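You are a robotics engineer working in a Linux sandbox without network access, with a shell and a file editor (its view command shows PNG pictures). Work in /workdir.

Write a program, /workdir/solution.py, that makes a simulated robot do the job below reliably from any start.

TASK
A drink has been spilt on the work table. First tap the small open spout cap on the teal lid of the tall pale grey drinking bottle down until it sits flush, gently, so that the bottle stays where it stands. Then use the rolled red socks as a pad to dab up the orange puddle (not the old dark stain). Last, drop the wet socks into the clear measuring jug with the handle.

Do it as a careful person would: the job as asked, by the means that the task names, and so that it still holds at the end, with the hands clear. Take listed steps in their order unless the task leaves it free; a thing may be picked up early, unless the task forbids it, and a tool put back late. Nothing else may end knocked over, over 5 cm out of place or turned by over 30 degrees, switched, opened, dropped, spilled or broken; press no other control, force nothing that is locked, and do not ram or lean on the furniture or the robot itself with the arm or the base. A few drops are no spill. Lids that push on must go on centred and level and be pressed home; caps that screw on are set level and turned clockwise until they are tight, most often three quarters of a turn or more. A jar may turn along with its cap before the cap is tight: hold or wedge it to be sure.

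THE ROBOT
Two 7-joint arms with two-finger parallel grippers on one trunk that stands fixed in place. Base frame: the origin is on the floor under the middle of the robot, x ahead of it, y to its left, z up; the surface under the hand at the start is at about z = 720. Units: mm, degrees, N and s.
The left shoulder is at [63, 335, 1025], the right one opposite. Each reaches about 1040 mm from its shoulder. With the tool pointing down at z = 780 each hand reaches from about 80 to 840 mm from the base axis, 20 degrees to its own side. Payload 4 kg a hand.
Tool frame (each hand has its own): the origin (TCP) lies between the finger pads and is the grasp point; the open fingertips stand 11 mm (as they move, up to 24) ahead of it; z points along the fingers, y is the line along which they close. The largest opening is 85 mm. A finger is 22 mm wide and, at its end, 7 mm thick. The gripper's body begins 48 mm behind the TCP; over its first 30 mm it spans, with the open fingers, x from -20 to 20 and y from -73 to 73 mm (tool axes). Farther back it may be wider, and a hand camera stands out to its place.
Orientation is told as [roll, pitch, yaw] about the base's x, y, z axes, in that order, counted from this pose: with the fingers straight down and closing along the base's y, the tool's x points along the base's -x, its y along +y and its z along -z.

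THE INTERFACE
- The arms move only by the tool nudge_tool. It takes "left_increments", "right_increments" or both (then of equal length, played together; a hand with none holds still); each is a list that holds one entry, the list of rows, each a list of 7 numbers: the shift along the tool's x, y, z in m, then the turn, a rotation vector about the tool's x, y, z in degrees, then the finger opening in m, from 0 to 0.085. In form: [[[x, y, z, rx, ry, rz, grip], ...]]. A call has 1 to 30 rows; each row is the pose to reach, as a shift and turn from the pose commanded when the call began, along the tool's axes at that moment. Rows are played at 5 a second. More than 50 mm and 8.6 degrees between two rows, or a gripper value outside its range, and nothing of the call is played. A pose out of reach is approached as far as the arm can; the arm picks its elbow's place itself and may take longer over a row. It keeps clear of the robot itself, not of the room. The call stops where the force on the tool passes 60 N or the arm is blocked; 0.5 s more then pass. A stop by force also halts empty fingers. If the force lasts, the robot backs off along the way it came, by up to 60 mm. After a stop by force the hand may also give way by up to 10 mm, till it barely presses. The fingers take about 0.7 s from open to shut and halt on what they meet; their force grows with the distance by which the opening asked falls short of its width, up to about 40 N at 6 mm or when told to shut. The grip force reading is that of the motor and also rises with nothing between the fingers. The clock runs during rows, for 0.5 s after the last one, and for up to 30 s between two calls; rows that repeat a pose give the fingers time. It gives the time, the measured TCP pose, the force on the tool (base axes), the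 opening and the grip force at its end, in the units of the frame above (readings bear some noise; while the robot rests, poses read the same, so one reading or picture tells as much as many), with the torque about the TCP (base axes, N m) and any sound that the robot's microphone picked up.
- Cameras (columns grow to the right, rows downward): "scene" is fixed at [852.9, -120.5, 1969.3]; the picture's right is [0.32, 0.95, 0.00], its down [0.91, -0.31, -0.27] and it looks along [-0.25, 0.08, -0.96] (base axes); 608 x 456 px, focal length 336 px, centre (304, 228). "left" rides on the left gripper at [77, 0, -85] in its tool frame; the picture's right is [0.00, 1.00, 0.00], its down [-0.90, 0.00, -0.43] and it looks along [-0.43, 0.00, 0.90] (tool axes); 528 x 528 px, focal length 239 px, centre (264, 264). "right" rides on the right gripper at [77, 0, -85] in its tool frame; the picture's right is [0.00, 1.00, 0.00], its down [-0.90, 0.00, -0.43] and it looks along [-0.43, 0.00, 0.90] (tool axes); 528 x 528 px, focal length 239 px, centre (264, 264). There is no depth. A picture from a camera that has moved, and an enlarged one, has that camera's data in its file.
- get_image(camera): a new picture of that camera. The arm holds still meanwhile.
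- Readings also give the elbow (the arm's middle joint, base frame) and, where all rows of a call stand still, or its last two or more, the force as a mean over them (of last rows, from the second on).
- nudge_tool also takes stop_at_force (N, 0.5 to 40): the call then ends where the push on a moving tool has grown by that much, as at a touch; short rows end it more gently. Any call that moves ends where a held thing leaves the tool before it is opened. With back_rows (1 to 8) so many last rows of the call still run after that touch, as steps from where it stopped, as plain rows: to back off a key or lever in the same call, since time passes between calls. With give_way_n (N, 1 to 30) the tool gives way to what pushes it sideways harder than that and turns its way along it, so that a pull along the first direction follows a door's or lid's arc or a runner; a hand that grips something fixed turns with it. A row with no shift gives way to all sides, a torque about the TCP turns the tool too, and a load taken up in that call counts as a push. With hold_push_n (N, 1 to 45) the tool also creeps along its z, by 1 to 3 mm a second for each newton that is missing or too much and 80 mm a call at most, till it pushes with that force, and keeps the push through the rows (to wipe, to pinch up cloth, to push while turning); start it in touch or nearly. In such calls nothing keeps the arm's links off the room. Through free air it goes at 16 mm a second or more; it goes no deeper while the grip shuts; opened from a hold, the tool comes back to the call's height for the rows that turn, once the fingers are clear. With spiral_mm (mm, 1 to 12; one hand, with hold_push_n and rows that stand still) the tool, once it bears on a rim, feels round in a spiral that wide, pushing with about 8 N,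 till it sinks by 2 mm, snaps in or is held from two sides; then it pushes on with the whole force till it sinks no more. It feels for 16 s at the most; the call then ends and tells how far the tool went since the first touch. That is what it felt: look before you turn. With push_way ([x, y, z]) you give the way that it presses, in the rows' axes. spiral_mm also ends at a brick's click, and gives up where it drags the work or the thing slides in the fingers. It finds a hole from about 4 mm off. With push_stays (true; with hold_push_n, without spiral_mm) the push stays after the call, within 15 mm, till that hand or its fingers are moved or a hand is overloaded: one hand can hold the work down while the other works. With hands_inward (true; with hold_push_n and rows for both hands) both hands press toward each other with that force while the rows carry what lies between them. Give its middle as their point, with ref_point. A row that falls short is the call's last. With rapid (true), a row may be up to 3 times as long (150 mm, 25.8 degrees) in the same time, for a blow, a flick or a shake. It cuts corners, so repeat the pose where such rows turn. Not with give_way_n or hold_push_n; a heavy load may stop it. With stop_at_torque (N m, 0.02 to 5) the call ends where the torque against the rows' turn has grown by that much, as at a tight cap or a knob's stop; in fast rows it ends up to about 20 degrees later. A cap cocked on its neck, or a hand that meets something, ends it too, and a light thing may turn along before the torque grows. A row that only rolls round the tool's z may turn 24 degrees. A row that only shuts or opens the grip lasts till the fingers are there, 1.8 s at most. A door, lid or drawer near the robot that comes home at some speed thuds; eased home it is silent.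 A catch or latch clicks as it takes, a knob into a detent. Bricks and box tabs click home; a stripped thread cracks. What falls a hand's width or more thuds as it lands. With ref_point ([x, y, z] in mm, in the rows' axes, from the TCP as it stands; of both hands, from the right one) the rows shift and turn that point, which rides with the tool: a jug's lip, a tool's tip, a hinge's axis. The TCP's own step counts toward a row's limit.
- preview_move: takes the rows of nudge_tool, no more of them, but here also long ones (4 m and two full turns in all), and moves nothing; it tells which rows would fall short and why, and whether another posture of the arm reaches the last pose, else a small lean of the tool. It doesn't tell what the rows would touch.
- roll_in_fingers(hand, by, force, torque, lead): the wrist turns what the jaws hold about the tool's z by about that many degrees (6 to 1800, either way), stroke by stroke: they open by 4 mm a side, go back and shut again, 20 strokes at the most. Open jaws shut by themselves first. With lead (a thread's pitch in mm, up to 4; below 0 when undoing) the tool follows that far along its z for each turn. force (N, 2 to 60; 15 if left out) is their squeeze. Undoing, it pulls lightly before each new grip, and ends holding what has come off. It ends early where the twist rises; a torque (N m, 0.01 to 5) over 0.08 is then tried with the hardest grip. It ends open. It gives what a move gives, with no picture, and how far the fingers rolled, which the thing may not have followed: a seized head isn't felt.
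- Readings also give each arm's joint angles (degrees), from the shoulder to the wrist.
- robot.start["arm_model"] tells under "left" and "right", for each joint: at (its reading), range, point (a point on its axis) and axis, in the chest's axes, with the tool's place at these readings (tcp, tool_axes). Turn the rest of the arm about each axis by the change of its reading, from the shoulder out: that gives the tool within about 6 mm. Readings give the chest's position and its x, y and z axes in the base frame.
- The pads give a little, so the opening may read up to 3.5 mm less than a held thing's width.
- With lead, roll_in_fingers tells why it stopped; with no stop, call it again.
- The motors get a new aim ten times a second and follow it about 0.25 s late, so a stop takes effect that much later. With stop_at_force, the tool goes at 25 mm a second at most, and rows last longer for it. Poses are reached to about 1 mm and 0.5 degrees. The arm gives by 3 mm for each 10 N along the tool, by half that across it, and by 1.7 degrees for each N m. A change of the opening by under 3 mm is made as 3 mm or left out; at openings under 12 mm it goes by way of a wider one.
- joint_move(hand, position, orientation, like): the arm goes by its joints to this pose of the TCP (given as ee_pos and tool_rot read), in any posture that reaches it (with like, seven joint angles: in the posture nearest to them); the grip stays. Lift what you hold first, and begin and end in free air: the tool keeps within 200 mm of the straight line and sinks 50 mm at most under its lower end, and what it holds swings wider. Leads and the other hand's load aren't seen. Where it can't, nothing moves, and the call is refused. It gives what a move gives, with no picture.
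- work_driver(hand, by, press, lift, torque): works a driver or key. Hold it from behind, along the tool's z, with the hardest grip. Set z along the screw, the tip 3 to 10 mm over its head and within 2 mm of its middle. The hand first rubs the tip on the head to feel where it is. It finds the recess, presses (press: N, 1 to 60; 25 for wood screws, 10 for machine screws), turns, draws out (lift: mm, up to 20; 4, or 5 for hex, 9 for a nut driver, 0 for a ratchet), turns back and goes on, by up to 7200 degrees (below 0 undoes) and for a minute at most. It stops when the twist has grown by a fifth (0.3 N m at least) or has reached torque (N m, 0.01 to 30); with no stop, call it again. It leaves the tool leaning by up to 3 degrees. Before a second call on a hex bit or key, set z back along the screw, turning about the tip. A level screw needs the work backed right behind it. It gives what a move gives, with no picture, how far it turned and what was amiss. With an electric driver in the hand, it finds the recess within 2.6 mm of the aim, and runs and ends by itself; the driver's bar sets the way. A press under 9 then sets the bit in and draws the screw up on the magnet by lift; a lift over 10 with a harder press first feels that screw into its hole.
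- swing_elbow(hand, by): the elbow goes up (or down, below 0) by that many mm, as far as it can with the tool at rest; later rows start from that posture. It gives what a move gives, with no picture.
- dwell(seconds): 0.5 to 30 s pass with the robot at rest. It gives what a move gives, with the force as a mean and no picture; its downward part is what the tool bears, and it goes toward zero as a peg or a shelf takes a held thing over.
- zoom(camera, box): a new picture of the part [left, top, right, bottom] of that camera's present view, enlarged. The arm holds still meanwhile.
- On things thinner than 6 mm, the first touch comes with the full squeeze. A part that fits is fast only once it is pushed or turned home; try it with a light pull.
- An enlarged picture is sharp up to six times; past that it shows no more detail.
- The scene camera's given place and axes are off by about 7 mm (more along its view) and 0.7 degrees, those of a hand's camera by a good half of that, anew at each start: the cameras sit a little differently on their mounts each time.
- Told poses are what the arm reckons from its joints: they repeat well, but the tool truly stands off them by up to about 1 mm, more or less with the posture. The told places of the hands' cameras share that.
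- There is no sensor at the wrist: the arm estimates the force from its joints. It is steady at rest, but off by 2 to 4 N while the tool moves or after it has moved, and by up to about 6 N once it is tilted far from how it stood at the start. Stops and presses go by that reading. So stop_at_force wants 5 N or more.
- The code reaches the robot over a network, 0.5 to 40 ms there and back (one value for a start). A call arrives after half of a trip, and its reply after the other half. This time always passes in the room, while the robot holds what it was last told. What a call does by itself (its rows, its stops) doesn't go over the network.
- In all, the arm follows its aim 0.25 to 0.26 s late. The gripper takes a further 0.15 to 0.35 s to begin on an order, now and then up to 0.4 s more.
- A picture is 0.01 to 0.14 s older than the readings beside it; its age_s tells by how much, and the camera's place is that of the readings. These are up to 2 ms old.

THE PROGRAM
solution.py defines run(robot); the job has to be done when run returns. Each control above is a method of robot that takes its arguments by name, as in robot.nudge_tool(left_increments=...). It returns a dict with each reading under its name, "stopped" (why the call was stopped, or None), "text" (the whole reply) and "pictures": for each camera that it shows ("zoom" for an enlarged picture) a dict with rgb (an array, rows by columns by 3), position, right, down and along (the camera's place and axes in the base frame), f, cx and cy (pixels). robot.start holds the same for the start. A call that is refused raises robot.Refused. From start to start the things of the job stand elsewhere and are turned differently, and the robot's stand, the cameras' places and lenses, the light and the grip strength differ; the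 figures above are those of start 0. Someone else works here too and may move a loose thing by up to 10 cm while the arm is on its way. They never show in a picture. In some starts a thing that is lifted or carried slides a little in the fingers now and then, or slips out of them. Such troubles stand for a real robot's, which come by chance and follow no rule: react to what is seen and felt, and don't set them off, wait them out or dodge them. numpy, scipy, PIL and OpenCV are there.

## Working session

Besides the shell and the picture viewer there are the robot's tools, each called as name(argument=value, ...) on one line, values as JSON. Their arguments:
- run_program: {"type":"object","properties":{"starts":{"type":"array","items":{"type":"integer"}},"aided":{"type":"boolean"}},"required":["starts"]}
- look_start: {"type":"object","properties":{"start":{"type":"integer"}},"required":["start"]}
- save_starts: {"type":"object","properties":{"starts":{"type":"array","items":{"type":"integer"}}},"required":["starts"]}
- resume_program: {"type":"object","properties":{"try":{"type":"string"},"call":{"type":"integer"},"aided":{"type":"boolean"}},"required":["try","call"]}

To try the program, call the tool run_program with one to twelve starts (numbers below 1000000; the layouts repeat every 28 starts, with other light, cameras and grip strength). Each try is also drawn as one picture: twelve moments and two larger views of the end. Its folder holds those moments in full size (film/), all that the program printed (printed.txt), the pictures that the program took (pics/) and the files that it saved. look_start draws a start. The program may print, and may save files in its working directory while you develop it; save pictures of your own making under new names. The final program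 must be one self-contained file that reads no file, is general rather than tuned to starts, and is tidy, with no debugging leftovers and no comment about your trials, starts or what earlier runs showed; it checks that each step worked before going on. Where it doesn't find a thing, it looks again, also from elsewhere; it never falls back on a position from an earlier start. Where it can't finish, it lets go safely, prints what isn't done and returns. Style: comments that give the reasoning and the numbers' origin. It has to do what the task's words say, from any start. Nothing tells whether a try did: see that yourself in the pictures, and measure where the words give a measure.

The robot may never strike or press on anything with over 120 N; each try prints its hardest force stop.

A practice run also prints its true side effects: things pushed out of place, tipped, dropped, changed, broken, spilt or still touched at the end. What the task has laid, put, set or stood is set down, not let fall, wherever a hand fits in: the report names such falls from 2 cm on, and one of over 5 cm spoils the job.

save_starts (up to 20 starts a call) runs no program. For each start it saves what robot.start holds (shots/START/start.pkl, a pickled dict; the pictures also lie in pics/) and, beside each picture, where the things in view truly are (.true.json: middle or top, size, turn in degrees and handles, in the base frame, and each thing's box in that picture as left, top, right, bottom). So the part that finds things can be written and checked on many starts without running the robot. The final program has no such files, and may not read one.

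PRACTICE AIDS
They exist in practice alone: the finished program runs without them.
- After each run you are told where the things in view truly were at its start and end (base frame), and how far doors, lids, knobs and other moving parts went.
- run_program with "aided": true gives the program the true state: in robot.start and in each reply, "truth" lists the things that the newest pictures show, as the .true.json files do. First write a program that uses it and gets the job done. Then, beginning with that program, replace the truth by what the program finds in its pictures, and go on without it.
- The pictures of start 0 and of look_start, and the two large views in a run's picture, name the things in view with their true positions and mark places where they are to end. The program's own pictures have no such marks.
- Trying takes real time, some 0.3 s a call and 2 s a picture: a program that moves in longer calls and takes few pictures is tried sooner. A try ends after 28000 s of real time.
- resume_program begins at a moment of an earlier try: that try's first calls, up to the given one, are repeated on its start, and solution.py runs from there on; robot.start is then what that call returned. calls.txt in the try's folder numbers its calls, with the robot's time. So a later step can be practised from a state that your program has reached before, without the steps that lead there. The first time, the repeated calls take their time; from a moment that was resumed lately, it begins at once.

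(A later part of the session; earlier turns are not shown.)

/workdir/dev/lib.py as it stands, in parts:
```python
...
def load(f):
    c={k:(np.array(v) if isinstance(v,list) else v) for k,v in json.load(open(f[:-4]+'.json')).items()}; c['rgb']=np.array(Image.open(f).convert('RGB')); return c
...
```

View /workdir/runs/012_start3/film.png

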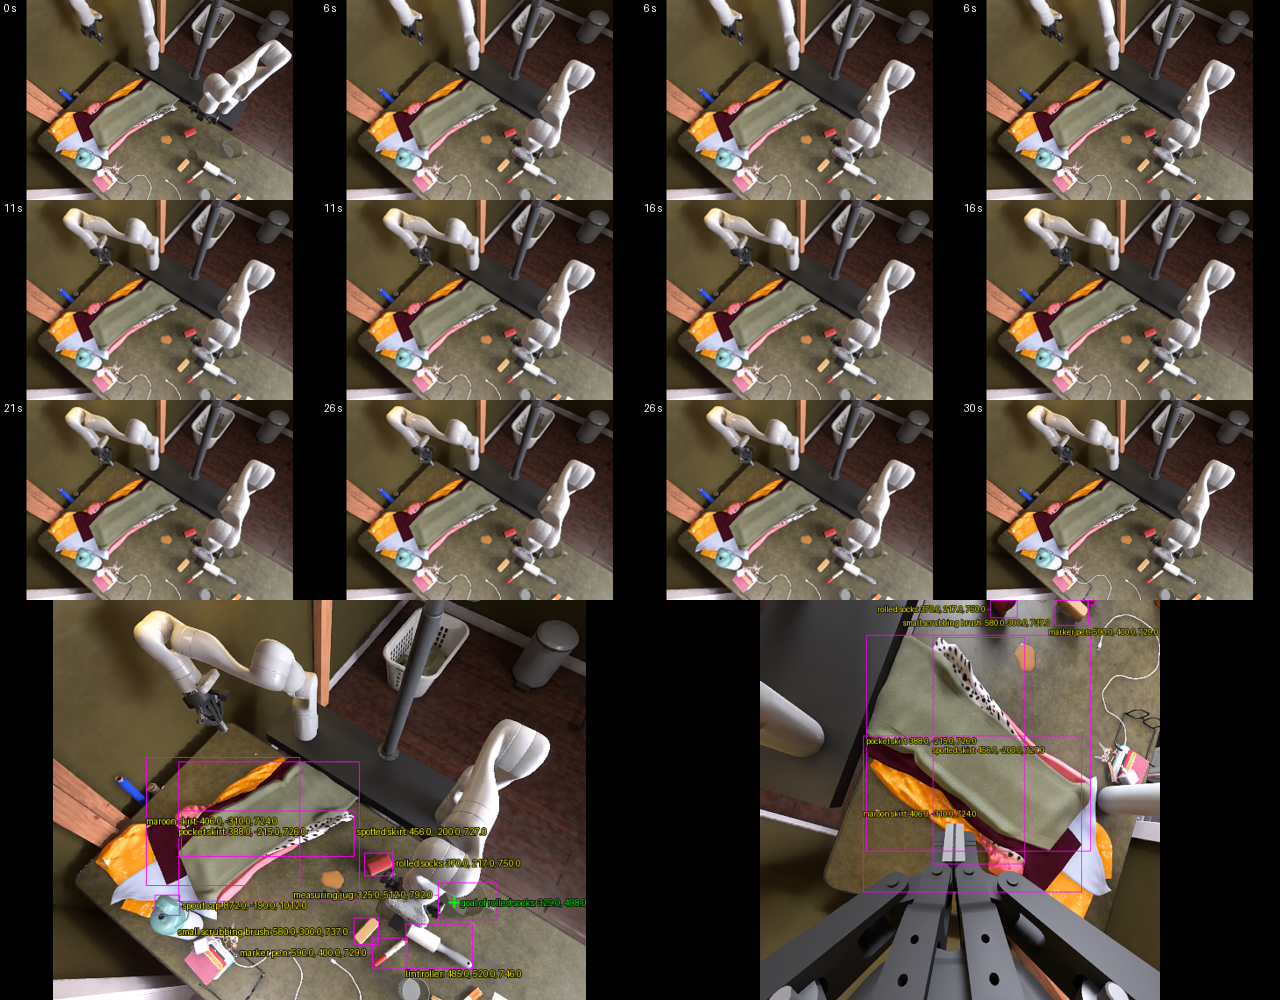

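View /workdir/runs/012_start1/film.png

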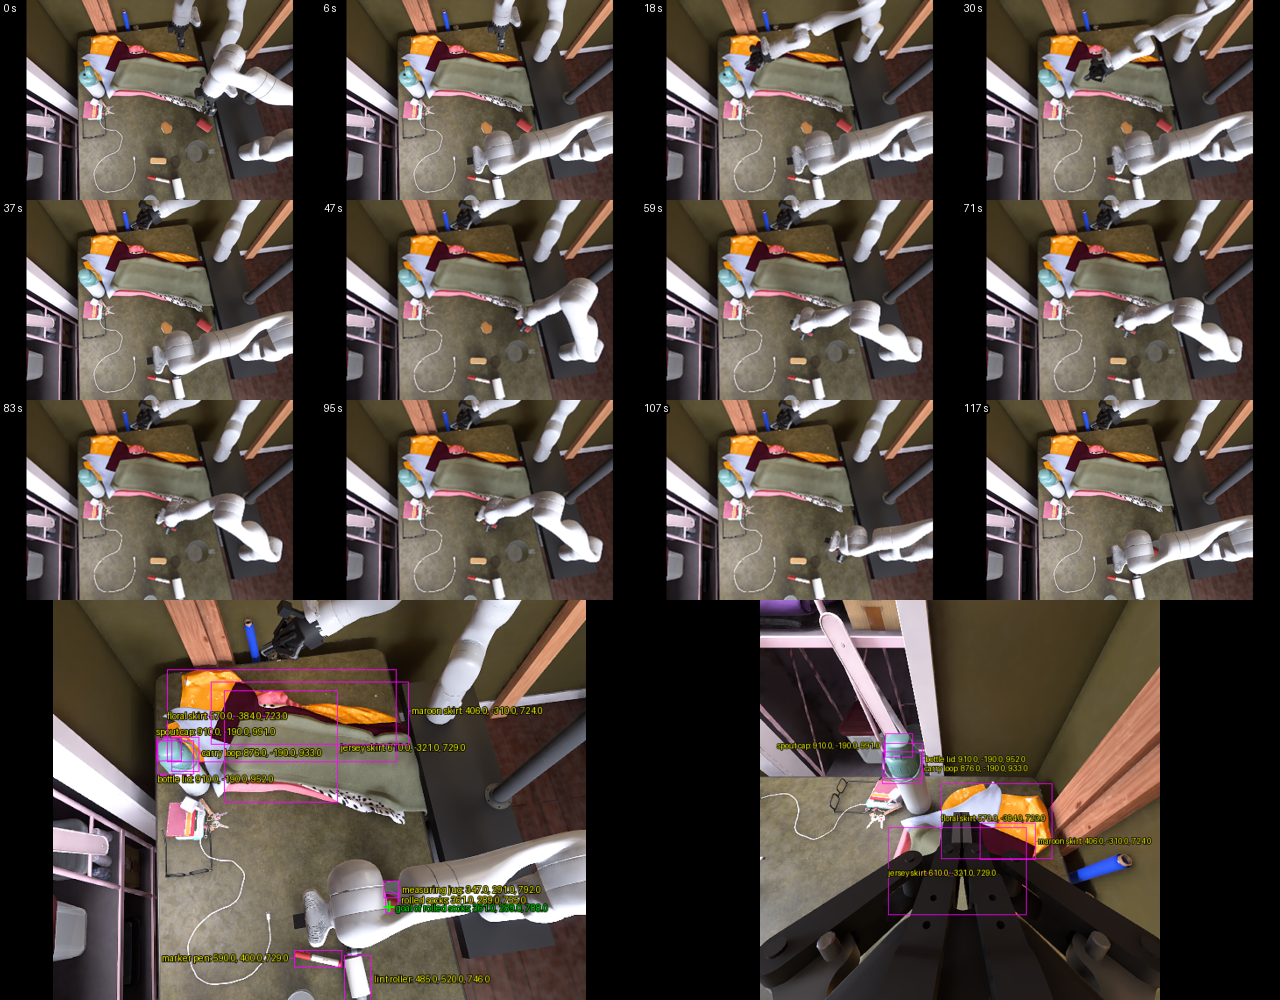

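```bash
cd /workdir && grep -v '^[0-9]* zoom' runs/012_start1/log.txt | cut -c1-200 | sed -n 30,62p; python3 - <<'E'
import json,glob,pickle
for s in (1,2):
    for f in sorted(glob.glob(f'shots/{s}/pics/*.true.json'))[:3]:
        d=json.load(open(f))
        for t in (d if isinstance(d,list) else d.get('things',d)):
            if 'skirt' in t['name']: print(s,f[-22:],t)
for s in range(28):
    st=pickle.load(open(f'shots/{s}/start.pkl','rb'))
    print(s,st['left_ee_pos'],st['left_tool_rot'],[int(q) for q in st['left_joint angles']],'|',st['right_ee_pos'],st['right_tool_rot'],[int(q) for q in st['right_joint angles']], st['chest position'])
E
ls runs/012_start1/film
```

```text
# puddles [[[[499.0, 103.4], 2459.41, 73.56, 51.05]], [[[499.5, 105.7], 3407.43, 74.73, 60.92]], [[[489.9, 101.2], 3250.69, 75.97, 57.86]]]
# jug place [358.0, 286.0] 0.81
# jug place [262.0, 138.0] 0.5
# jug place [482.0, 104.0] 0.47
27 l 39.4 7 [299.9, 286.5, 1010.2] [-0.1, 0.0, 179.9] F [-1.0, -2.4, -2.1] w 85.1 q [18, -6, 7, 119, 1, 66, -11]  
28 get_image left
# jug [358.0, 287.2] 0.8 6 172 1.56
29 get_image left
# socks [[0.32, [[-100.4, 220.0, 748.4], 59.42, False]], [0.88, [[268.2, 127.7, 748.5], 131.22, False]]]
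# pose [268.2, 127.7, 756.5, 0.0, 0.0, 131.2] 29.93 47.78
30 l 42.3 8 [267.9, 127.1, 919.9] [0.1, -0.3, 131.2] F [1.5, 0.0, -0.7] w 85.1 q [35, 8, -9, 124, 1, 47, 2]  
31 get_image left
# socks [[0.96, [[270.3, 131.1, 750.7], 135.37, False]]]
# pose [270.3, 131.1, 758.7, 0.0, 0.0, 135.4] 30.0 43.45
32 l 44.2 6 [269.7, 131.8, 818.5] [0.0, -0.5, 135.3] F [0.1, -1.9, -1.5] w 85.1 q [37, 22, -6, 132, 6, 25, -4]  
33 get_image left
# socks [[0.96, [[270.4, 131.6, 752.0], 135.85, False]]]
34 l 47.4 13 [269.3, 131.6, 758.7] [0.0, -0.4, 135.3] F [0.6, -1.4, -1.4] w 85.1 q [41, 33, -3, 135, 8, 11, -7] {'stop_at_force': 7} 
35 l 49.8 4 [270.3, 131.4, 762.0] [-0.2, -0.1, 135.3] F [0.4, 0.7, 7.9] w 41.9 q [41, 32, -2, 135, 8, 11, -7]  
36 l 51.3 5 [269.7, 131.2, 820.1] [-0.1, 0.0, 135.3] F [1.8, -1.0, -2.8] w 41.6 q [37, 22, -6, 133, 6, 24, -5]  
# pose [499.0, 103.4, 758.7, 0.0, 0.0, 150.4] 29.97 114.38
37 l 54.0 11 [499.0, 104.4, 819.5] [0.0, -0.2, 150.5] F [2.7, 1.1, -1.9] w 41.6 q [26, 39, -1, 94, 1, 46, 1]  
38 l 55.6 5 [420.8, 148.2, 820.1] [0.0, 0.0, 150.5] F [1.3, -0.1, -0.5] w 41.6 q [25, 31, -1, 112, 1, 36, 1]  
39 get_image left
   T rolled socks [420.0, 149.0, 808.0] -30.0 0
# wet 57821 [464.3, 64.3] [536.4, 148.0]
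41 l 57.2 5 [510.4, 137.8, 779.6] [0.0, -0.2, 150.5] F [0.4, 0.0, -2.3] w 41.6 q [21, 43, -1, 96, 1, 40, 5]  
42 l 59.1 9 [510.0, 137.6, 762.1] [0.0, -0.1, 150.5] F [0.3, -0.8, 0.3] w 41.6 q [22, 45, -1, 97, 2, 37, 4] {'stop_at_force': 6} stopped in row 7 (left hand): the force on the tool changed by as much 
43 l 61.1 7 [510.3, 137.4, 762.0] [-0.1, -0.1, 150.5] F [-0.8, -0.2, 5.6] w 41.6 q [22, 45, -1, 97, 2, 37, 4] {'hold_push_n': 5.0} 
44 l 62.0 2 [510.0, 137.3, 781.2] [0.0, -0.1, 150.5] F [0.0, -1.3, -1.1] w 41.6 q [21, 43, -1, 96, 1, 40, 4]  
45 l 62.9 2 [523.6, 107.3, 781.3] [-0.1, -0.1, 150.5] F [0.2, 0.8, -1.6] w 41.6 q [24, 45, -1, 91, 1, 43, 2]  
46 l 64.9 10 [523.5, 107.0, 762.1] [0.0, -0.1, 150.5] F [-0.4, -1.8, 0.7] w 41.6 q [24, 47, -1, 91, 1, 40, 2] {'stop_at_force': 6} stopped in row 7 (left hand): the force on the tool changed by as muc
47 l 66.8 7 [523.7, 106.8, 762.0] [-0.1, -0.1, 150.5] F [-1.0, -1.4, 4.1] w 41.6 q [24, 47, -1, 91, 1, 40, 2] {'hold_push_n': 5.0} 
1 ics/000_left.true.json {'name': 'pocket skirt', 'centre': [388.0, -215.0, 726.0], 'corners': [[830.0, -228.0, 731.0], [172.0, 9.0, 689.0], [166.0, -260.0, 700.0], [749.0, -402.0, 730.0]], 'top_z': 755.0, 'own_corners': [[176.0, 10.0, 690.0], [181.0, -243.0, 658.0], [749.0, -402.0, 730.0], [792.0, -183.0, 741.0]], 'lies_open': 1.0, 'box': [58, 83, 214, 342]}
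1 ics/000_left.true.json {'name': 'spotted skirt', 'centre': [456.0, -200.0, 727.0], 'corners': [[765.0, -247.0, 732.0], [257.0, 39.0, 721.0], [215.0, -227.0, 721.0], [680.0, -458.0, 729.0]], 'top_z': 752.0, 'own_corners': [[257.0, 39.0, 721.0], [215.0, -227.0, 721.0], [680.0, -458.0, 729.0], [765.0, -247.0, 732.0]], 'lies_open': 1.0, 'box': [47, 134, 228, 310]}
1 cs/000_right.true.json {'name': 'pocket skirt', 'centre': [388.0, -215.0, 726.0], 'corners': [[830.0, -228.0, 731.0], [172.0, 9.0, 689.0], [166.0, -260.0, 700.0], [749.0, -402.0, 730.0]], 'top_z': 755.0, 'own_corners': [[176.0, 10.0, 690.0], [181.0, -243.0, 658.0], [749.0, -402.0, 730.0], [792.0, -183.0, 741.0]], 'lies_open': 1.0, 'box': [186, 41, 395, 344]}
1 cs/000_right.true.json {'name': 'spotted skirt', 'centre': [456.0, -200.0, 727.0], 'corners': [[765.0, -247.0, 732.0], [257.0, 39.0, 721.0], [215.0, -227.0, 721.0], [680.0, -458.0, 729.0]], 'top_z': 752.0, 'own_corners': [[257.0, 39.0, 721.0], [215.0, -227.0, 721.0], [680.0, -458.0, 729.0], [765.0, -247.0, 732.0]], 'lies_open': 1.0, 'box': [169, 100, 404, 293]}
1 cs/000_scene.true.json {'name': 'pocket skirt', 'centre': [388.0, -215.0, 726.0], 'corners': [[830.0, -228.0, 731.0], [172.0, 9.0, 689.0], [166.0, -260.0, 700.0], [749.0, -402.0, 730.0]], 'top_z': 755.0, 'own_corners': [[176.0, 10.0, 690.0], [181.0, -243.0, 658.0], [749.0, -402.0, 730.0], [792.0, -183.0, 741.0]], 'lies_open': 1.0, 'box': [190, 130, 414, 241]}
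1 cs/000_scene.true.json {'name': 'spotted skirt', 'centre': [456.0, -200.0, 727.0], 'corners': [[765.0, -247.0, 732.0], [257.0, 39.0, 721.0], [215.0, -227.0, 721.0], [680.0, -458.0, 729.0]], 'top_z': 752.0, 'own_corners': [[257.0, 39.0, 721.0], [215.0, -227.0, 721.0], [680.0, -458.0, 729.0], [765.0, -247.0, 732.0]], 'lies_open': 1.0, 'box': [235, 118, 401, 255]}
2 ics/000_left.true.json {'name': 'pocket skirt', 'centre': [388.0, -215.0, 726.0], 'corners': [[830.0, -228.0, 731.0], [172.0, 9.0, 689.0], [166.0, -260.0, 700.0], [749.0, -402.0, 730.0]], 'top_z': 755.0, 'own_corners': [[176.0, 10.0, 690.0], [181.0, -243.0, 658.0], [749.0, -402.0, 730.0], [792.0, -183.0, 741.0]], 'lies_open': 1.0, 'box': [38, 87, 196, 347]}
2 ics/000_left.true.json {'name': 'spotted skirt', 'centre': [456.0, -200.0, 727.0], 'corners': [[765.0, -247.0, 732.0], [257.0, 39.0, 721.0], [215.0, -227.0, 721.0], [680.0, -458.0, 729.0]], 'top_z': 752.0, 'own_corners': [[257.0, 39.0, 721.0], [215.0, -227.0, 721.0], [680.0, -458.0, 729.0], [765.0, -247.0, 732.0]], 'lies_open': 1.0, 'box': [33, 139, 211, 314]}
2 cs/000_right.true.json {'name': 'pocket skirt', 'centre': [388.0, -215.0, 726.0], 'corners': [[830.0, -228.0, 731.0], [172.0, 9.0, 689.0], [166.0, -260.0, 700.0], [749.0, -402.0, 730.0]], 'top_z': 755.0, 'own_corners': [[176.0, 10.0, 690.0], [181.0, -243.0, 658.0], [749.0, -402.0, 730.0], [792.0, -183.0, 741.0]], 'lies_open': 1.0, 'box': [181, 42, 391, 346]}
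2 cs/000_right.true.json {'name': 'spotted skirt', 'centre': [456.0, -200.0, 727.0], 'corners': [[765.0, -247.0, 732.0], [257.0, 39.0, 721.0], [215.0, -227.0, 721.0], [680.0, -458.0, 729.0]], 'top_z': 752.0, 'own_corners': [[257.0, 39.0, 721.0], [215.0, -227.0, 721.0], [680.0, -458.0, 729.0], [765.0, -247.0, 732.0]], 'lies_open': 1.0, 'box': [163, 102, 400, 301]}
2 cs/000_scene.true.json {'name': 'pocket skirt', 'centre': [388.0, -215.0, 726.0], 'corners': [[830.0, -228.0, 731.0], [172.0, 9.0, 689.0], [166.0, -260.0, 700.0], [749.0, -402.0, 730.0]], 'top_z': 755.0, 'own_corners': [[176.0, 10.0, 690.0], [181.0, -243.0, 658.0], [749.0, -402.0, 730.0], [792.0, -183.0, 741.0]], 'lies_open': 1.0, 'box': [136, 226, 359, 444]}
2 cs/000_scene.true.json {'name': 'spotted skirt', 'centre': [456.0, -200.0, 727.0], 'corners': [[765.0, -247.0, 732.0], [257.0, 39.0, 721.0], [215.0, -227.0, 721.0], [680.0, -458.0, 729.0]], 'top_z': 752.0, 'own_corners': [[257.0, 39.0, 721.0], [215.0, -227.0, 721.0], [680.0, -458.0, 729.0], [765.0, -247.0, 732.0]], 'lies_open': 1.0, 'box': [200, 225, 280, 455]}
0 [360.7, 106.3, 1177.2] [0.0, -0.1, -0.1] [32, 8, -5, 72, 0, 98, 142] | [422.9, -180.4, 1155.7] [0.0, 0.0, 0.0] [0, 13, -30, 73, 6, 95, 151] [0.2, 0.0, 1024.9]
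1 [357.8, 115.2, 1194.1] [0.0, 0.0, -0.1] [21, 8, -17, 70, 2, 101, 141] | [406.0, -216.5, 1155.9] [0.0, -0.1, 0.0] [-30, 15, -64, 77, 13, 95, 147] [-0.2, 0.2, 1025.0]
2 [344.9, 149.8, 1181.9] [-0.1, 0.0, 0.0] [34, 3, 2, 78, 0, 98, 148] | [410.1, -208.1, 1155.6] [0.1, 0.0, 0.0] [-20, 12, -50, 76, 9, 95, 150] [-0.0, 0.2, 1024.8]
3 [398.7, 229.4, 1179.0] [0.0, 0.0, 0.0] [-5, 7, -25, 75, 3, 98, 160] | [329.5, -553.1, 1155.4] [0.0, 0.0, 0.0] [-31, 4, 9, 81, 0, 93, -139] [-0.1, 0.1, 1024.8]
4 [328.3, 183.0, 1226.0] [0.0, 0.0, -0.1] [27, 0, -1, 72, 0, 106, 151] | [354.5, -126.1, 1155.9] [0.1, -0.1, 0.0] [34, 6, 0, 79, 0, 93, 145] [0.1, 0.0, 1024.7]
5 [409.6, 208.9, 1155.6] [0.0, 0.0, 0.1] [0, 8, -22, 77, 3, 94, 157] | [331.1, -550.3, 1154.9] [0.0, 0.0, -0.2] [-24, 4, 16, 81, -1, 93, -139] [-0.1, -0.0, 1024.7]
6 [338.4, 163.7, 1185.5] [0.0, 0.0, 0.0] [28, 1, -1, 79, 0, 99, 149] | [358.6, -113.5, 1155.8] [0.0, 0.0, 0.0] [34, 7, -1, 78, 0, 94, 144] [0.1, -0.1, 1024.8]
7 [358.8, 112.8, 1180.4] [0.0, 0.0, 0.0] [34, 8, -1, 73, 0, 98, 144] | [356.5, -121.6, 1188.5] [0.0, -0.2, -0.1] [30, 7, -5, 72, 0, 100, 144] [-0.1, 0.1, 1024.7]
8 [357.2, 117.9, 1155.4] [0.0, 0.0, 0.0] [31, 7, -4, 78, 0, 94, 144] | [354.3, -126.3, 1155.7] [0.0, -0.1, 0.0] [29, 6, -5, 79, 0, 94, 144] [-0.1, -0.2, 1024.7]
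9 [379.4, 259.7, 1186.0] [0.0, -0.1, 0.0] [-48, 10, -73, 77, 9, 99, 156] | [356.6, -121.0, 1156.3] [0.1, -0.2, 0.0] [34, 6, 0, 79, 0, 94, 145] [0.0, -0.1, 1024.7]
10 [419.7, 187.1, 1155.1] [0.0, 0.1, -0.1] [-3, 12, -33, 74, 6, 95, 151] | [356.1, -119.2, 1155.7] [0.1, 0.2, -0.2] [34, 6, 0, 79, 0, 94, 144] [0.1, -0.1, 1024.8]
11 [349.0, 140.4, 1178.2] [0.0, 0.0, 0.0] [27, 4, -6, 77, 0, 98, 146] | [419.8, -188.2, 1156.2] [0.0, -0.1, 0.0] [-7, 13, -39, 74, 8, 95, 150] [0.1, 0.0, 1024.8]
12 [346.0, 148.1, 1203.9] [0.0, 0.0, 0.0] [30, 4, -1, 72, 0, 102, 147] | [355.8, -119.5, 1181.6] [0.0, 0.0, 0.1] [34, 7, -1, 73, 0, 98, 144] [0.0, -0.2, 1024.9]
13 [412.9, 201.2, 1155.0] [0.0, 0.2, 0.1] [3, 9, -19, 76, 3, 94, 156] | [420.2, -187.1, 1156.1] [0.1, -0.1, -0.2] [-7, 13, -38, 74, 8, 95, 150] [-0.2, 0.2, 1024.8]
14 [341.3, 158.1, 1188.5] [0.0, 0.0, -0.1] [27, 2, -4, 77, 0, 99, 148] | [417.6, -192.3, 1155.9] [0.1, 0.0, 0.0] [-8, 12, -39, 74, 8, 95, 151] [-0.1, 0.1, 1024.7]
15 [335.1, 170.0, 1188.4] [0.0, 0.0, -0.1] [28, 1, -1, 79, 0, 99, 150] | [338.0, -542.4, 1156.2] [0.0, 0.0, -0.1] [-10, 4, 30, 82, -2, 93, -139] [0.1, -0.1, 1024.9]
16 [418.1, 190.6, 1155.8] [0.0, -0.1, 0.0] [-15, 15, -51, 74, 11, 95, 147] | [357.2, -118.3, 1155.6] [0.0, 0.0, 0.0] [33, 7, -1, 78, 0, 94, 144] [0.2, -0.0, 1024.8]
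17 [354.0, 127.1, 1155.6] [0.0, 0.0, 0.0] [32, 6, -2, 80, 0, 94, 145] | [422.4, -180.7, 1155.3] [0.0, 0.2, -0.1] [-3, 13, -34, 73, 7, 95, 150] [0.1, 0.0, 1024.9]
18 [344.3, 151.5, 1220.9] [0.0, 0.0, 0.0] [21, 5, -12, 69, 1, 105, 146] | [413.1, -201.8, 1155.6] [0.0, 0.0, 0.0] [-14, 12, -44, 75, 8, 95, 151] [0.0, 0.0, 1024.8]
19 [341.7, 157.5, 1204.8] [0.0, 0.0, 0.1] [26, 3, -5, 73, 0, 102, 148] | [425.6, -173.7, 1155.8] [0.1, 0.0, 0.0] [-6, 15, -41, 72, 10, 95, 147] [-0.0, -0.1, 1024.6]
20 [328.4, 183.9, 1187.3] [0.1, 0.2, 0.0] [29, 0, 1, 81, 0, 99, 151] | [355.4, -122.8, 1155.4] [0.0, 0.0, 0.0] [33, 6, -1, 79, 0, 94, 145] [0.1, -0.1, 1024.9]
21 [389.7, 244.5, 1185.4] [0.0, 0.0, 0.0] [130, -28, 75, 78, 28, 107, 132] | [342.6, -536.9, 1156.0] [0.0, -0.2, -0.1] [-22, 4, 15, 81, -1, 93, -142] [0.0, -0.0, 1024.9]
22 [391.2, 240.9, 1155.6] [0.0, 0.0, 0.0] [-44, 16, -80, 80, 16, 96, 146] | [343.8, -534.9, 1197.8] [0.0, 0.0, -0.1] [-7, 5, 33, 73, -3, 101, -140] [-0.0, 0.1, 1024.9]
23 [355.9, 121.8, 1155.7] [0.0, -0.1, -0.1] [32, 6, -3, 79, 0, 94, 144] | [341.7, -157.7, 1218.1] [0.0, 0.0, 0.0] [31, 3, 0, 71, 0, 105, 148] [0.1, -0.0, 1024.9]
24 [353.2, 129.3, 1155.8] [0.0, 0.0, 0.0] [29, 5, -5, 80, 0, 94, 145] | [354.5, -126.2, 1155.6] [0.0, 0.0, -0.1] [32, 6, -2, 79, 0, 94, 145] [0.1, -0.1, 1024.7]
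25 [411.2, 205.5, 1155.8] [0.0, 0.0, 0.0] [-7, 10, -34, 76, 5, 94, 154] | [358.9, -114.5, 1155.5] [0.0, 0.0, -0.1] [34, 7, -1, 78, 0, 94, 144] [0.3, 0.0, 1024.7]
26 [412.9, 201.8, 1155.2] [0.0, 0.0, 0.0] [-6, 10, -33, 76, 5, 94, 154] | [357.3, -119.1, 1155.5] [-0.1, 0.0, 0.0] [33, 7, -1, 78, 0, 94, 144] [-0.2, 0.0, 1024.8]
27 [327.0, 186.2, 1233.8] [0.0, 0.0, 0.0] [31, 0, 3, 71, 0, 108, 152] | [361.1, -104.4, 1155.8] [0.0, 0.0, 0.0] [37, 8, 1, 77, 0, 94, 143] [0.0, -0.0, 1024.8]
00_0s.png
01_6s.png
02_18s.png
03_30s.png
04_37s.png
05_47s.png
06_59s.png
07_71s.png
08_83s.png
09_95s.png
10_107s.png
11_117s.png
```

```bash
cd /workdir && grep -l olive shots/*/pics/*.json | head; grep -ho '"name": "[^"]*"' shots/*/pics/*.true.json | sort | uniq -c; python3 - <<'E'
from PIL import Image
a=Image.open('runs/012_start1/film/00_0s.png');b=Image.open('runs/012_start1/film/11_117s.png');c=Image.open('runs/012_start1/film/05_47s.png');d=Image.open('runs/012_start1/film/06_59s.png')
print(a.size)
W=Image.new('RGB',(1600,1200))
for i,im in enumerate((a,c,d,b)):
    w,h=im.size
    W.paste(im.crop((int(w*.5),int(h*.2),int(w*.9),int(h*.6)+int(h*.0))).resize((800,600),Image.LANCZOS),((i%2)*800,(i//2)*600))
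W.save('pics/m.png')
E
```

```text
      6 "name": "maroon skirt"
    168 "name": "measuring jug"
     87 "name": "pocket skirt"
    168 "name": "rolled socks"
     63 "name": "spotted skirt"
    168 "name": "spout cap"
(640, 400)
```

View /workdir/pics/m.png

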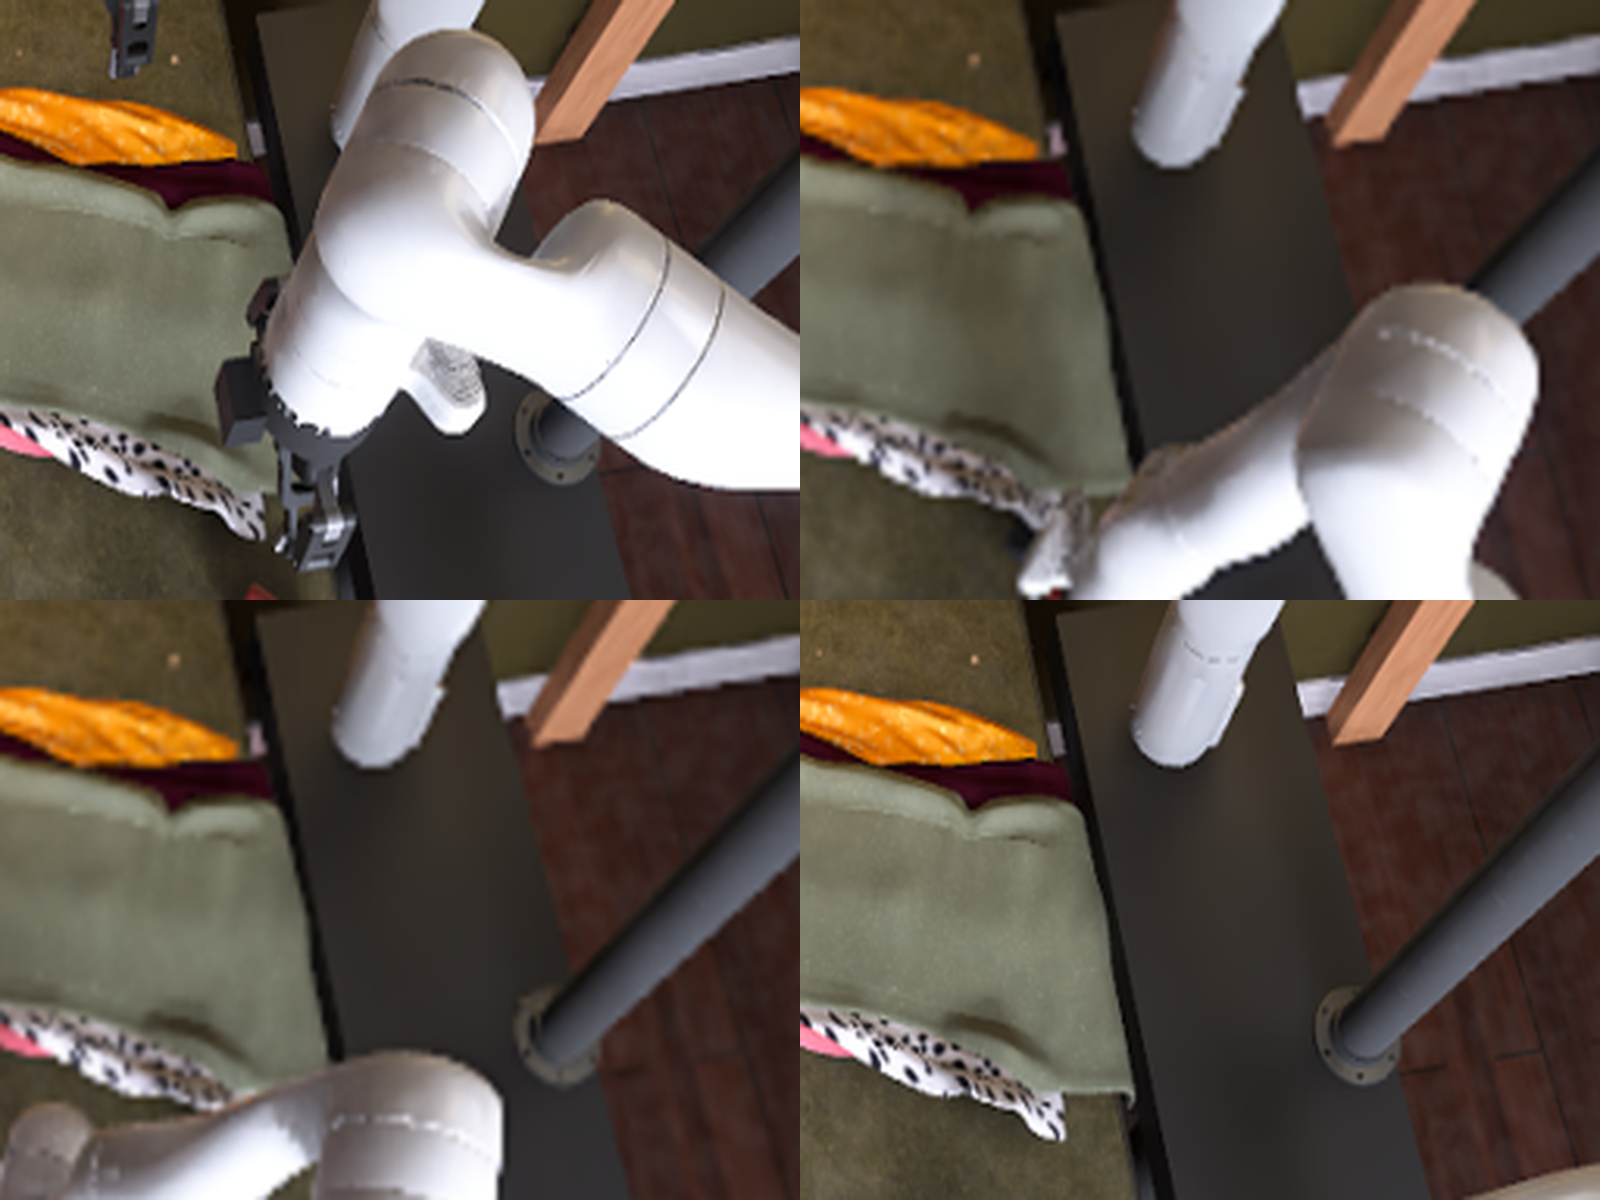

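```bash
cd /workdir && cat > solution.py <<'E'
def run(robot):
    robot.dwell(seconds=2)
E
cat runs/012_start1/calls.txt | cut -c1-100 | sed -n '1,4p;22,42p'
```

```text
1 5.7 s nudge_tool
2 5.8 s get_image
3 12.4 s nudge_tool
4 14.2 s nudge_tool
22 32.8 s zoom
23 36.4 s nudge_tool
24 37.2 s nudge_tool
25 37.2 s get_image
26 37.2 s get_image
27 39.4 s nudge_tool
28 39.5 s get_image
29 40.0 s get_image
30 42.3 s nudge_tool
31 42.4 s get_image
32 44.2 s nudge_tool
33 44.2 s get_image
34 47.4 s nudge_tool
35 49.8 s nudge_tool
36 51.3 s nudge_tool
37 54.0 s nudge_tool
38 55.6 s nudge_tool
39 55.6 s get_image
40 55.7 s zoom
41 57.2 s nudge_tool
42 59.1 s nudge_tool
```

run_program(starts=[1], aided=true)

```text
start 1: the program ran to its end; ended at 3 s after 1 calls; force stops 0; side effects: none; picture: runs/013_start1/film.png
truly, at the start (base frame, mm): spout cap middle [872.0, -190.0, 1012.0], turned to 80.0 degrees (shut 0.0, open 130.0); rolled socks middle [273.0, 135.0, 750.0], turned -44.0 degrees; measuring jug middle [347.0, 291.0, 792.0], turned 173.0 degrees; pocket skirt middle [388.0, -215.0, 726.0], its own corners [[176.0, 10.0, 690.0], [181.0, -243.0, 658.0], [749.0, -402.0, 730.0], [792.0, -183.0, 741.0]], 100% lying open; spotted skirt middle [456.0, -200.0, 727.0], its own corners [[257.0, 39.0, 721.0], [215.0, -227.0, 721.0], [680.0, -458.0, 729.0], [765.0, -247.0, 732.0]], 100% lying open
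truly, at the end (base frame, mm): spout cap middle [872.0, -190.0, 1012.0], turned to 80.0 degrees (shut 0.0, open 130.0); rolled socks middle [273.0, 135.0, 750.0], turned -44.0 degrees; measuring jug middle [347.0, 291.0, 792.0], turned 173.0 degrees; pocket skirt middle [388.0, -215.0, 726.0], its own corners [[176.0, 10.0, 690.0], [181.0, -243.0, 658.0], [749.0, -402.0, 730.0], [792.0, -183.0, 741.0]], 100% lying open; spotted skirt middle [456.0, -200.0, 727.0], its own corners [[257.0, 39.0, 721.0], [215.0, -227.0, 721.0], [680.0, -458.0, 729.0], [765.0, -247.0, 732.0]], 100% lying open
truly, parts that move: spout cap turns from 0 (shut) to 130 (open) degrees: 80 at the start, 80 to 80 on the way, 80 at the end
```

resume_program(try="runs/012_start1", call=31, aided=true)

```text
start 1: the program ran to its end; ended at 45 s after 1 calls; force stops 0; side effects: olive skirt is still touched; picture: runs/014_start1/film.png
truly, at the start (base frame, mm): spout cap middle [872.0, -190.0, 1012.0], turned to 80.0 degrees (shut 0.0, open 130.0); rolled socks middle [273.0, 135.0, 750.0], turned -44.0 degrees; measuring jug middle [347.0, 291.0, 792.0], turned 173.0 degrees; pocket skirt middle [388.0, -215.0, 726.0], its own corners [[176.0, 10.0, 690.0], [181.0, -243.0, 658.0], [749.0, -402.0, 730.0], [792.0, -183.0, 741.0]], 100% lying open; spotted skirt middle [456.0, -200.0, 727.0], its own corners [[257.0, 39.0, 721.0], [215.0, -227.0, 721.0], [680.0, -458.0, 729.0], [765.0, -247.0, 732.0]], 100% lying open
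truly, at the end (base frame, mm): spout cap middle [910.0, -190.0, 991.0], turned to -0.0 degrees (shut 0.0, open 130.0); rolled socks middle [273.0, 135.0, 750.0], turned -44.0 degrees; measuring jug middle [347.0, 291.0, 792.0], turned 173.0 degrees; carry loop middle [876.0, -190.0, 933.0], turned to -0.0 degrees (shut 0.0, open 130.0); small scrubbing brush middle [580.0, 300.0, 737.0], turned -10.0 degrees; bottle lid middle [910.0, -190.0, 952.0], turned 90.0 degrees; pocket skirt middle [388.0, -215.0, 726.0], its own corners [[176.0, 10.0, 690.0], [181.0, -243.0, 658.0], [749.0, -402.0, 730.0], [792.0, -183.0, 741.0]], 100% lying open; jersey skirt middle [610.0, -321.0, 729.0], its own corners [[417.0, -69.0, 721.0], [589.0, -502.0, 727.0], [732.0, -476.0, 723.0], [828.0, -157.0, 721.0]], 100% lying open; floral skirt middle [570.0, -384.0, 723.0], its own corners [[282.0, -152.0, 721.0], [237.0, -359.0, 721.0], [947.0, -627.0, 721.0], [932.0, -294.0, 721.0]], 100% lying open; maroon skirt middle [406.0, -310.0, 724.0], its own corners [[179.0, -134.0, 685.0], [182.0, -286.0, 673.0], [755.0, -565.0, 726.0], [834.0, -351.0, 726.0]], 100% lying open; spotted skirt middle [456.0, -200.0, 727.0], its own corners [[257.0, 39.0, 721.0], [215.0, -227.0, 721.0], [680.0, -458.0, 729.0], [765.0, -247.0, 732.0]], 100% lying open
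truly, parts that move: spout cap turns from 0 (shut) to 130 (open) degrees: 80 at the start, -0 to 80 on the way, -0 at the end; carry loop turns from 0 (shut) to 130 (open) degrees: -0 at the start, -0 to -0 on the way, -0 at the end; house key turns from -50 (shut) to 50 (open) degrees: -0 at the start, -0 to -0 on the way, -0 at the end; door key turns from -50 (shut) to 50 (open) degrees: -0 at the start, -0 to -0 on the way, -0 at the end; leather key strap turns from -25 (shut) to 90 (open) degrees: -0.8 at the start, -0.8 to -0.8 on the way, -0.8 at the end; left temple turns from 0 (shut) to 90 (open) degrees: -0 at the start, -0 to -0 on the way, -0 at the end
```

resume_program(try="runs/012_start1", call=38, aided=true)

```text
start 1: the program ran to its end; ended at 58 s after 1 calls; force stops 0; side effects: socks is still touched; picture: runs/015_start1/film.png
truly, at the start (base frame, mm): spout cap middle [872.0, -190.0, 1012.0], turned to 80.0 degrees (shut 0.0, open 130.0); rolled socks middle [273.0, 135.0, 750.0], turned -44.0 degrees; measuring jug middle [347.0, 291.0, 792.0], turned 173.0 degrees; pocket skirt middle [388.0, -215.0, 726.0], its own corners [[176.0, 10.0, 690.0], [181.0, -243.0, 658.0], [749.0, -402.0, 730.0], [792.0, -183.0, 741.0]], 100% lying open; spotted skirt middle [456.0, -200.0, 727.0], its own corners [[257.0, 39.0, 721.0], [215.0, -227.0, 721.0], [680.0, -458.0, 729.0], [765.0, -247.0, 732.0]], 100% lying open
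truly, at the end (base frame, mm): spout cap middle [910.0, -190.0, 991.0], turned to -0.0 degrees (shut 0.0, open 130.0); rolled socks middle [421.0, 148.0, 807.0], turned -30.0 degrees; measuring jug middle [347.0, 291.0, 792.0], turned 173.0 degrees; small scrubbing brush middle [580.0, 300.0, 737.0], turned -10.0 degrees; marker pen middle [590.0, 400.0, 729.0], turned -20.0 degrees; free lead plug middle [720.0, 261.0, 723.0], turned 180.0 degrees; lint roller middle [485.0, 520.0, 746.0], turned -86.0 degrees; pocket skirt middle [388.0, -215.0, 726.0], its own corners [[176.0, 10.0, 690.0], [181.0, -243.0, 658.0], [749.0, -402.0, 730.0], [792.0, -183.0, 741.0]], 100% lying open; spotted skirt middle [456.0, -200.0, 727.0], its own corners [[257.0, 39.0, 721.0], [215.0, -227.0, 721.0], [680.0, -458.0, 729.0], [765.0, -247.0, 732.0]], 100% lying open; carry loop middle [876.0, -190.0, 933.0], turned to -0.0 degrees (shut 0.0, open 130.0); bottle lid middle [910.0, -190.0, 952.0], turned 90.0 degrees; tumbler middle [650.0, 510.0, 766.0], turned -90.0 degrees; jersey skirt middle [610.0, -321.0, 729.0], its own corners [[417.0, -69.0, 721.0], [589.0, -502.0, 727.0], [732.0, -476.0, 723.0], [828.0, -157.0, 721.0]], 100% lying open; floral skirt middle [570.0, -384.0, 723.0], its own corners [[282.0, -152.0, 721.0], [237.0, -359.0, 721.0], [947.0, -627.0, 721.0], [932.0, -294.0, 721.0]], 100% lying open; maroon skirt middle [406.0, -310.0, 724.0], its own corners [[179.0, -134.0, 685.0], [182.0, -286.0, 673.0], [755.0, -565.0, 726.0], [834.0, -351.0, 726.0]], 100% lying open; charging lead middle [853.0, 231.0, 725.0]
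truly, parts that move: spout cap turns from 0 (shut) to 130 (open) degrees: 80 at the start, -0 to 80 on the way, -0 at the end; carry loop turns from 0 (shut) to 130 (open) degrees: -0 at the start, -0 to -0 on the way, -0 at the end; door key turns from -50 (shut) to 50 (open) degrees: -0 at the start, -0 to -0 on the way, -0 at the end; left temple turns from 0 (shut) to 90 (open) degrees: -0 at the start, -0 to -0 on the way, -0 at the end; house key turns from -50 (shut) to 50 (open) degrees: -0 at the start, -0 to -0 on the way, -0 at the end
```

resume_program(try="runs/012_start1", call=2, aided=true)

```text
start 1: the program ran to its end; ended at 8 s after 1 calls; force stops 0; side effects: olive skirt is still touched; picture: runs/016_start1/film.png
truly, at the start (base frame, mm): spout cap middle [872.0, -190.0, 1012.0], turned to 80.0 degrees (shut 0.0, open 130.0); rolled socks middle [273.0, 135.0, 750.0], turned -44.0 degrees; measuring jug middle [347.0, 291.0, 792.0], turned 173.0 degrees; pocket skirt middle [388.0, -215.0, 726.0], its own corners [[176.0, 10.0, 690.0], [181.0, -243.0, 658.0], [749.0, -402.0, 730.0], [792.0, -183.0, 741.0]], 100% lying open; spotted skirt middle [456.0, -200.0, 727.0], its own corners [[257.0, 39.0, 721.0], [215.0, -227.0, 721.0], [680.0, -458.0, 729.0], [765.0, -247.0, 732.0]], 100% lying open
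truly, at the end (base frame, mm): spout cap middle [872.0, -190.0, 1012.0], turned to 80.0 degrees (shut 0.0, open 130.0); rolled socks middle [273.0, 135.0, 750.0], turned -44.0 degrees; measuring jug middle [347.0, 291.0, 792.0], turned 173.0 degrees; small scrubbing brush middle [580.0, 300.0, 737.0], turned -10.0 degrees; pocket skirt middle [388.0, -215.0, 726.0], its own corners [[176.0, 10.0, 690.0], [181.0, -243.0, 658.0], [749.0, -402.0, 730.0], [792.0, -183.0, 741.0]], 100% lying open; marker pen middle [590.0, 400.0, 729.0], turned -20.0 degrees; spotted skirt middle [456.0, -200.0, 727.0], its own corners [[257.0, 39.0, 721.0], [215.0, -227.0, 721.0], [680.0, -458.0, 729.0], [765.0, -247.0, 732.0]], 100% lying open; lint roller middle [485.0, 520.0, 746.0], turned -86.0 degrees
truly, parts that move: spout cap turns from 0 (shut) to 130 (open) degrees: 80 at the start, 80 to 80 on the way, 80 at the end
```

resume_program(try="runs/012_start1", call=26, aided=true)

```text
start 1: the program ran to its end; ended at 40 s after 1 calls; force stops 0; side effects: none; picture: runs/017_start1/film.png
truly, at the start (base frame, mm): spout cap middle [872.0, -190.0, 1012.0], turned to 80.0 degrees (shut 0.0, open 130.0); rolled socks middle [273.0, 135.0, 750.0], turned -44.0 degrees; measuring jug middle [347.0, 291.0, 792.0], turned 173.0 degrees; pocket skirt middle [388.0, -215.0, 726.0], its own corners [[176.0, 10.0, 690.0], [181.0, -243.0, 658.0], [749.0, -402.0, 730.0], [792.0, -183.0, 741.0]], 100% lying open; spotted skirt middle [456.0, -200.0, 727.0], its own corners [[257.0, 39.0, 721.0], [215.0, -227.0, 721.0], [680.0, -458.0, 729.0], [765.0, -247.0, 732.0]], 100% lying open
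truly, at the end (base frame, mm): spout cap middle [910.0, -190.0, 991.0], turned to -0.0 degrees (shut 0.0, open 130.0); rolled socks middle [273.0, 135.0, 750.0], turned -44.0 degrees; measuring jug middle [347.0, 291.0, 792.0], turned 173.0 degrees; carry loop middle [876.0, -190.0, 933.0], turned to -0.0 degrees (shut 0.0, open 130.0); bottle lid middle [910.0, -190.0, 952.0], turned 90.0 degrees; small scrubbing brush middle [580.0, 300.0, 737.0], turned -10.0 degrees; marker pen middle [590.0, 400.0, 729.0], turned -20.0 degrees; lint roller middle [485.0, 520.0, 746.0], turned -86.0 degrees; jersey skirt middle [610.0, -321.0, 729.0], its own corners [[417.0, -69.0, 721.0], [589.0, -502.0, 727.0], [732.0, -476.0, 723.0], [828.0, -157.0, 721.0]], 100% lying open; floral skirt middle [570.0, -384.0, 723.0], its own corners [[282.0, -152.0, 721.0], [237.0, -359.0, 721.0], [947.0, -627.0, 721.0], [932.0, -294.0, 721.0]], 100% lying open; maroon skirt middle [406.0, -310.0, 724.0], its own corners [[179.0, -134.0, 685.0], [182.0, -286.0, 673.0], [755.0, -565.0, 726.0], [834.0, -351.0, 726.0]], 100% lying open
truly, parts that move: spout cap turns from 0 (shut) to 130 (open) degrees: 80 at the start, -0 to 80 on the way, -0 at the end; carry loop turns from 0 (shut) to 130 (open) degrees: -0 at the start, -0 to -0 on the way, -0 at the end; house key turns from -50 (shut) to 50 (open) degrees: -0 at the start, -0 to -0 on the way, -0 at the end; door key turns from -50 (shut) to 50 (open) degrees: -0 at the start, -0 to -0 on the way, -0 at the end; leather key strap turns from -25 (shut) to 90 (open) degrees: -0.8 at the start, -0.8 to -0.8 on the way, -0.8 at the end; left temple turns from 0 (shut) to 90 (open) degrees: -0 at the start, -0 to -0 on the way, -0 at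 the end
```

```bash
cd /workdir && cat > solution.py <<'E'
def run(robot):
    robot.dwell(seconds=7.8)
E
```

```text
(no output)
```

run_program(starts=[1,29,2], aided=true)

```text
start 1: the program ran to its end; ended at 8 s after 1 calls; force stops 0; side effects: none; picture: runs/018_start1/film.png
truly, at the start (base frame, mm): spout cap middle [872.0, -190.0, 1012.0], turned to 80.0 degrees (shut 0.0, open 130.0); rolled socks middle [273.0, 135.0, 750.0], turned -44.0 degrees; measuring jug middle [347.0, 291.0, 792.0], turned 173.0 degrees; pocket skirt middle [388.0, -215.0, 726.0], its own corners [[176.0, 10.0, 690.0], [181.0, -243.0, 658.0], [749.0, -402.0, 730.0], [792.0, -183.0, 741.0]], 100% lying open; spotted skirt middle [456.0, -200.0, 727.0], its own corners [[257.0, 39.0, 721.0], [215.0, -227.0, 721.0], [680.0, -458.0, 729.0], [765.0, -247.0, 732.0]], 100% lying open
truly, at the end (base frame, mm): spout cap middle [872.0, -190.0, 1012.0], turned to 80.0 degrees (shut 0.0, open 130.0); rolled socks middle [273.0, 135.0, 750.0], turned -44.0 degrees; measuring jug middle [347.0, 291.0, 792.0], turned 173.0 degrees; pocket skirt middle [388.0, -215.0, 726.0], its own corners [[176.0, 10.0, 690.0], [181.0, -243.0, 658.0], [749.0, -402.0, 730.0], [792.0, -183.0, 741.0]], 100% lying open; spotted skirt middle [456.0, -200.0, 727.0], its own corners [[257.0, 39.0, 721.0], [215.0, -227.0, 721.0], [680.0, -458.0, 729.0], [765.0, -247.0, 732.0]], 100% lying open
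truly, parts that move: spout cap turns from 0 (shut) to 130 (open) degrees: 80 at the start, 80 to 80 on the way, 80 at the end

start 29: the program ran to its end; ended at 8 s after 1 calls; force stops 0; side effects: none; picture: runs/018_start29/film.png
truly, at the start (base frame, mm): spout cap middle [872.0, -190.0, 1012.0], turned to 80.0 degrees (shut 0.0, open 130.0); rolled socks middle [273.0, 135.0, 750.0], turned -44.0 degrees; measuring jug middle [346.0, 291.0, 792.0], turned 173.0 degrees
truly, at the end (base frame, mm): spout cap middle [872.0, -190.0, 1012.0], turned to 80.0 degrees (shut 0.0, open 130.0); rolled socks middle [273.0, 135.0, 750.0], turned -44.0 degrees; measuring jug middle [346.0, 291.0, 792.0], turned 173.0 degrees
truly, parts that move: spout cap turns from 0 (shut) to 130 (open) degrees: 80 at the start, 80 to 80 on the way, 80 at the end

start 2: the program ran to its end; ended at 8 s after 1 calls; force stops 0; side effects: olive skirt is still touched; picture: runs/018_start2/film.png
truly, at the start (base frame, mm): spout cap middle [872.0, -190.0, 1012.0], turned to 80.0 degrees (shut 0.0, open 130.0); rolled socks middle [354.0, 127.0, 750.0], turned 6.0 degrees; measuring jug middle [353.0, 368.0, 792.0], turned 110.0 degrees; pocket skirt middle [388.0, -215.0, 726.0], its own corners [[176.0, 10.0, 690.0], [181.0, -243.0, 658.0], [749.0, -402.0, 730.0], [792.0, -183.0, 741.0]], 100% lying open; spotted skirt middle [456.0, -200.0, 727.0], its own corners [[257.0, 39.0, 721.0], [215.0, -227.0, 721.0], [680.0, -458.0, 729.0], [765.0, -247.0, 732.0]], 100% lying open
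truly, at the end (base frame, mm): spout cap middle [872.0, -190.0, 1012.0], turned to 80.0 degrees (shut 0.0, open 130.0); rolled socks middle [354.0, 127.0, 750.0], turned 6.0 degrees; measuring jug middle [353.0, 368.0, 792.0], turned 110.0 degrees; pocket skirt middle [388.0, -215.0, 726.0], its own corners [[176.0, 10.0, 690.0], [181.0, -243.0, 658.0], [749.0, -402.0, 730.0], [792.0, -183.0, 741.0]], 100% lying open; spotted skirt middle [456.0, -200.0, 727.0], its own corners [[257.0, 39.0, 721.0], [215.0, -227.0, 721.0], [680.0, -458.0, 729.0], [765.0, -247.0, 732.0]], 100% lying open
truly, parts that move: spout cap turns from 0 (shut) to 130 (open) degrees: 80 at the start, 80 to 80 on the way, 80 at the end
```

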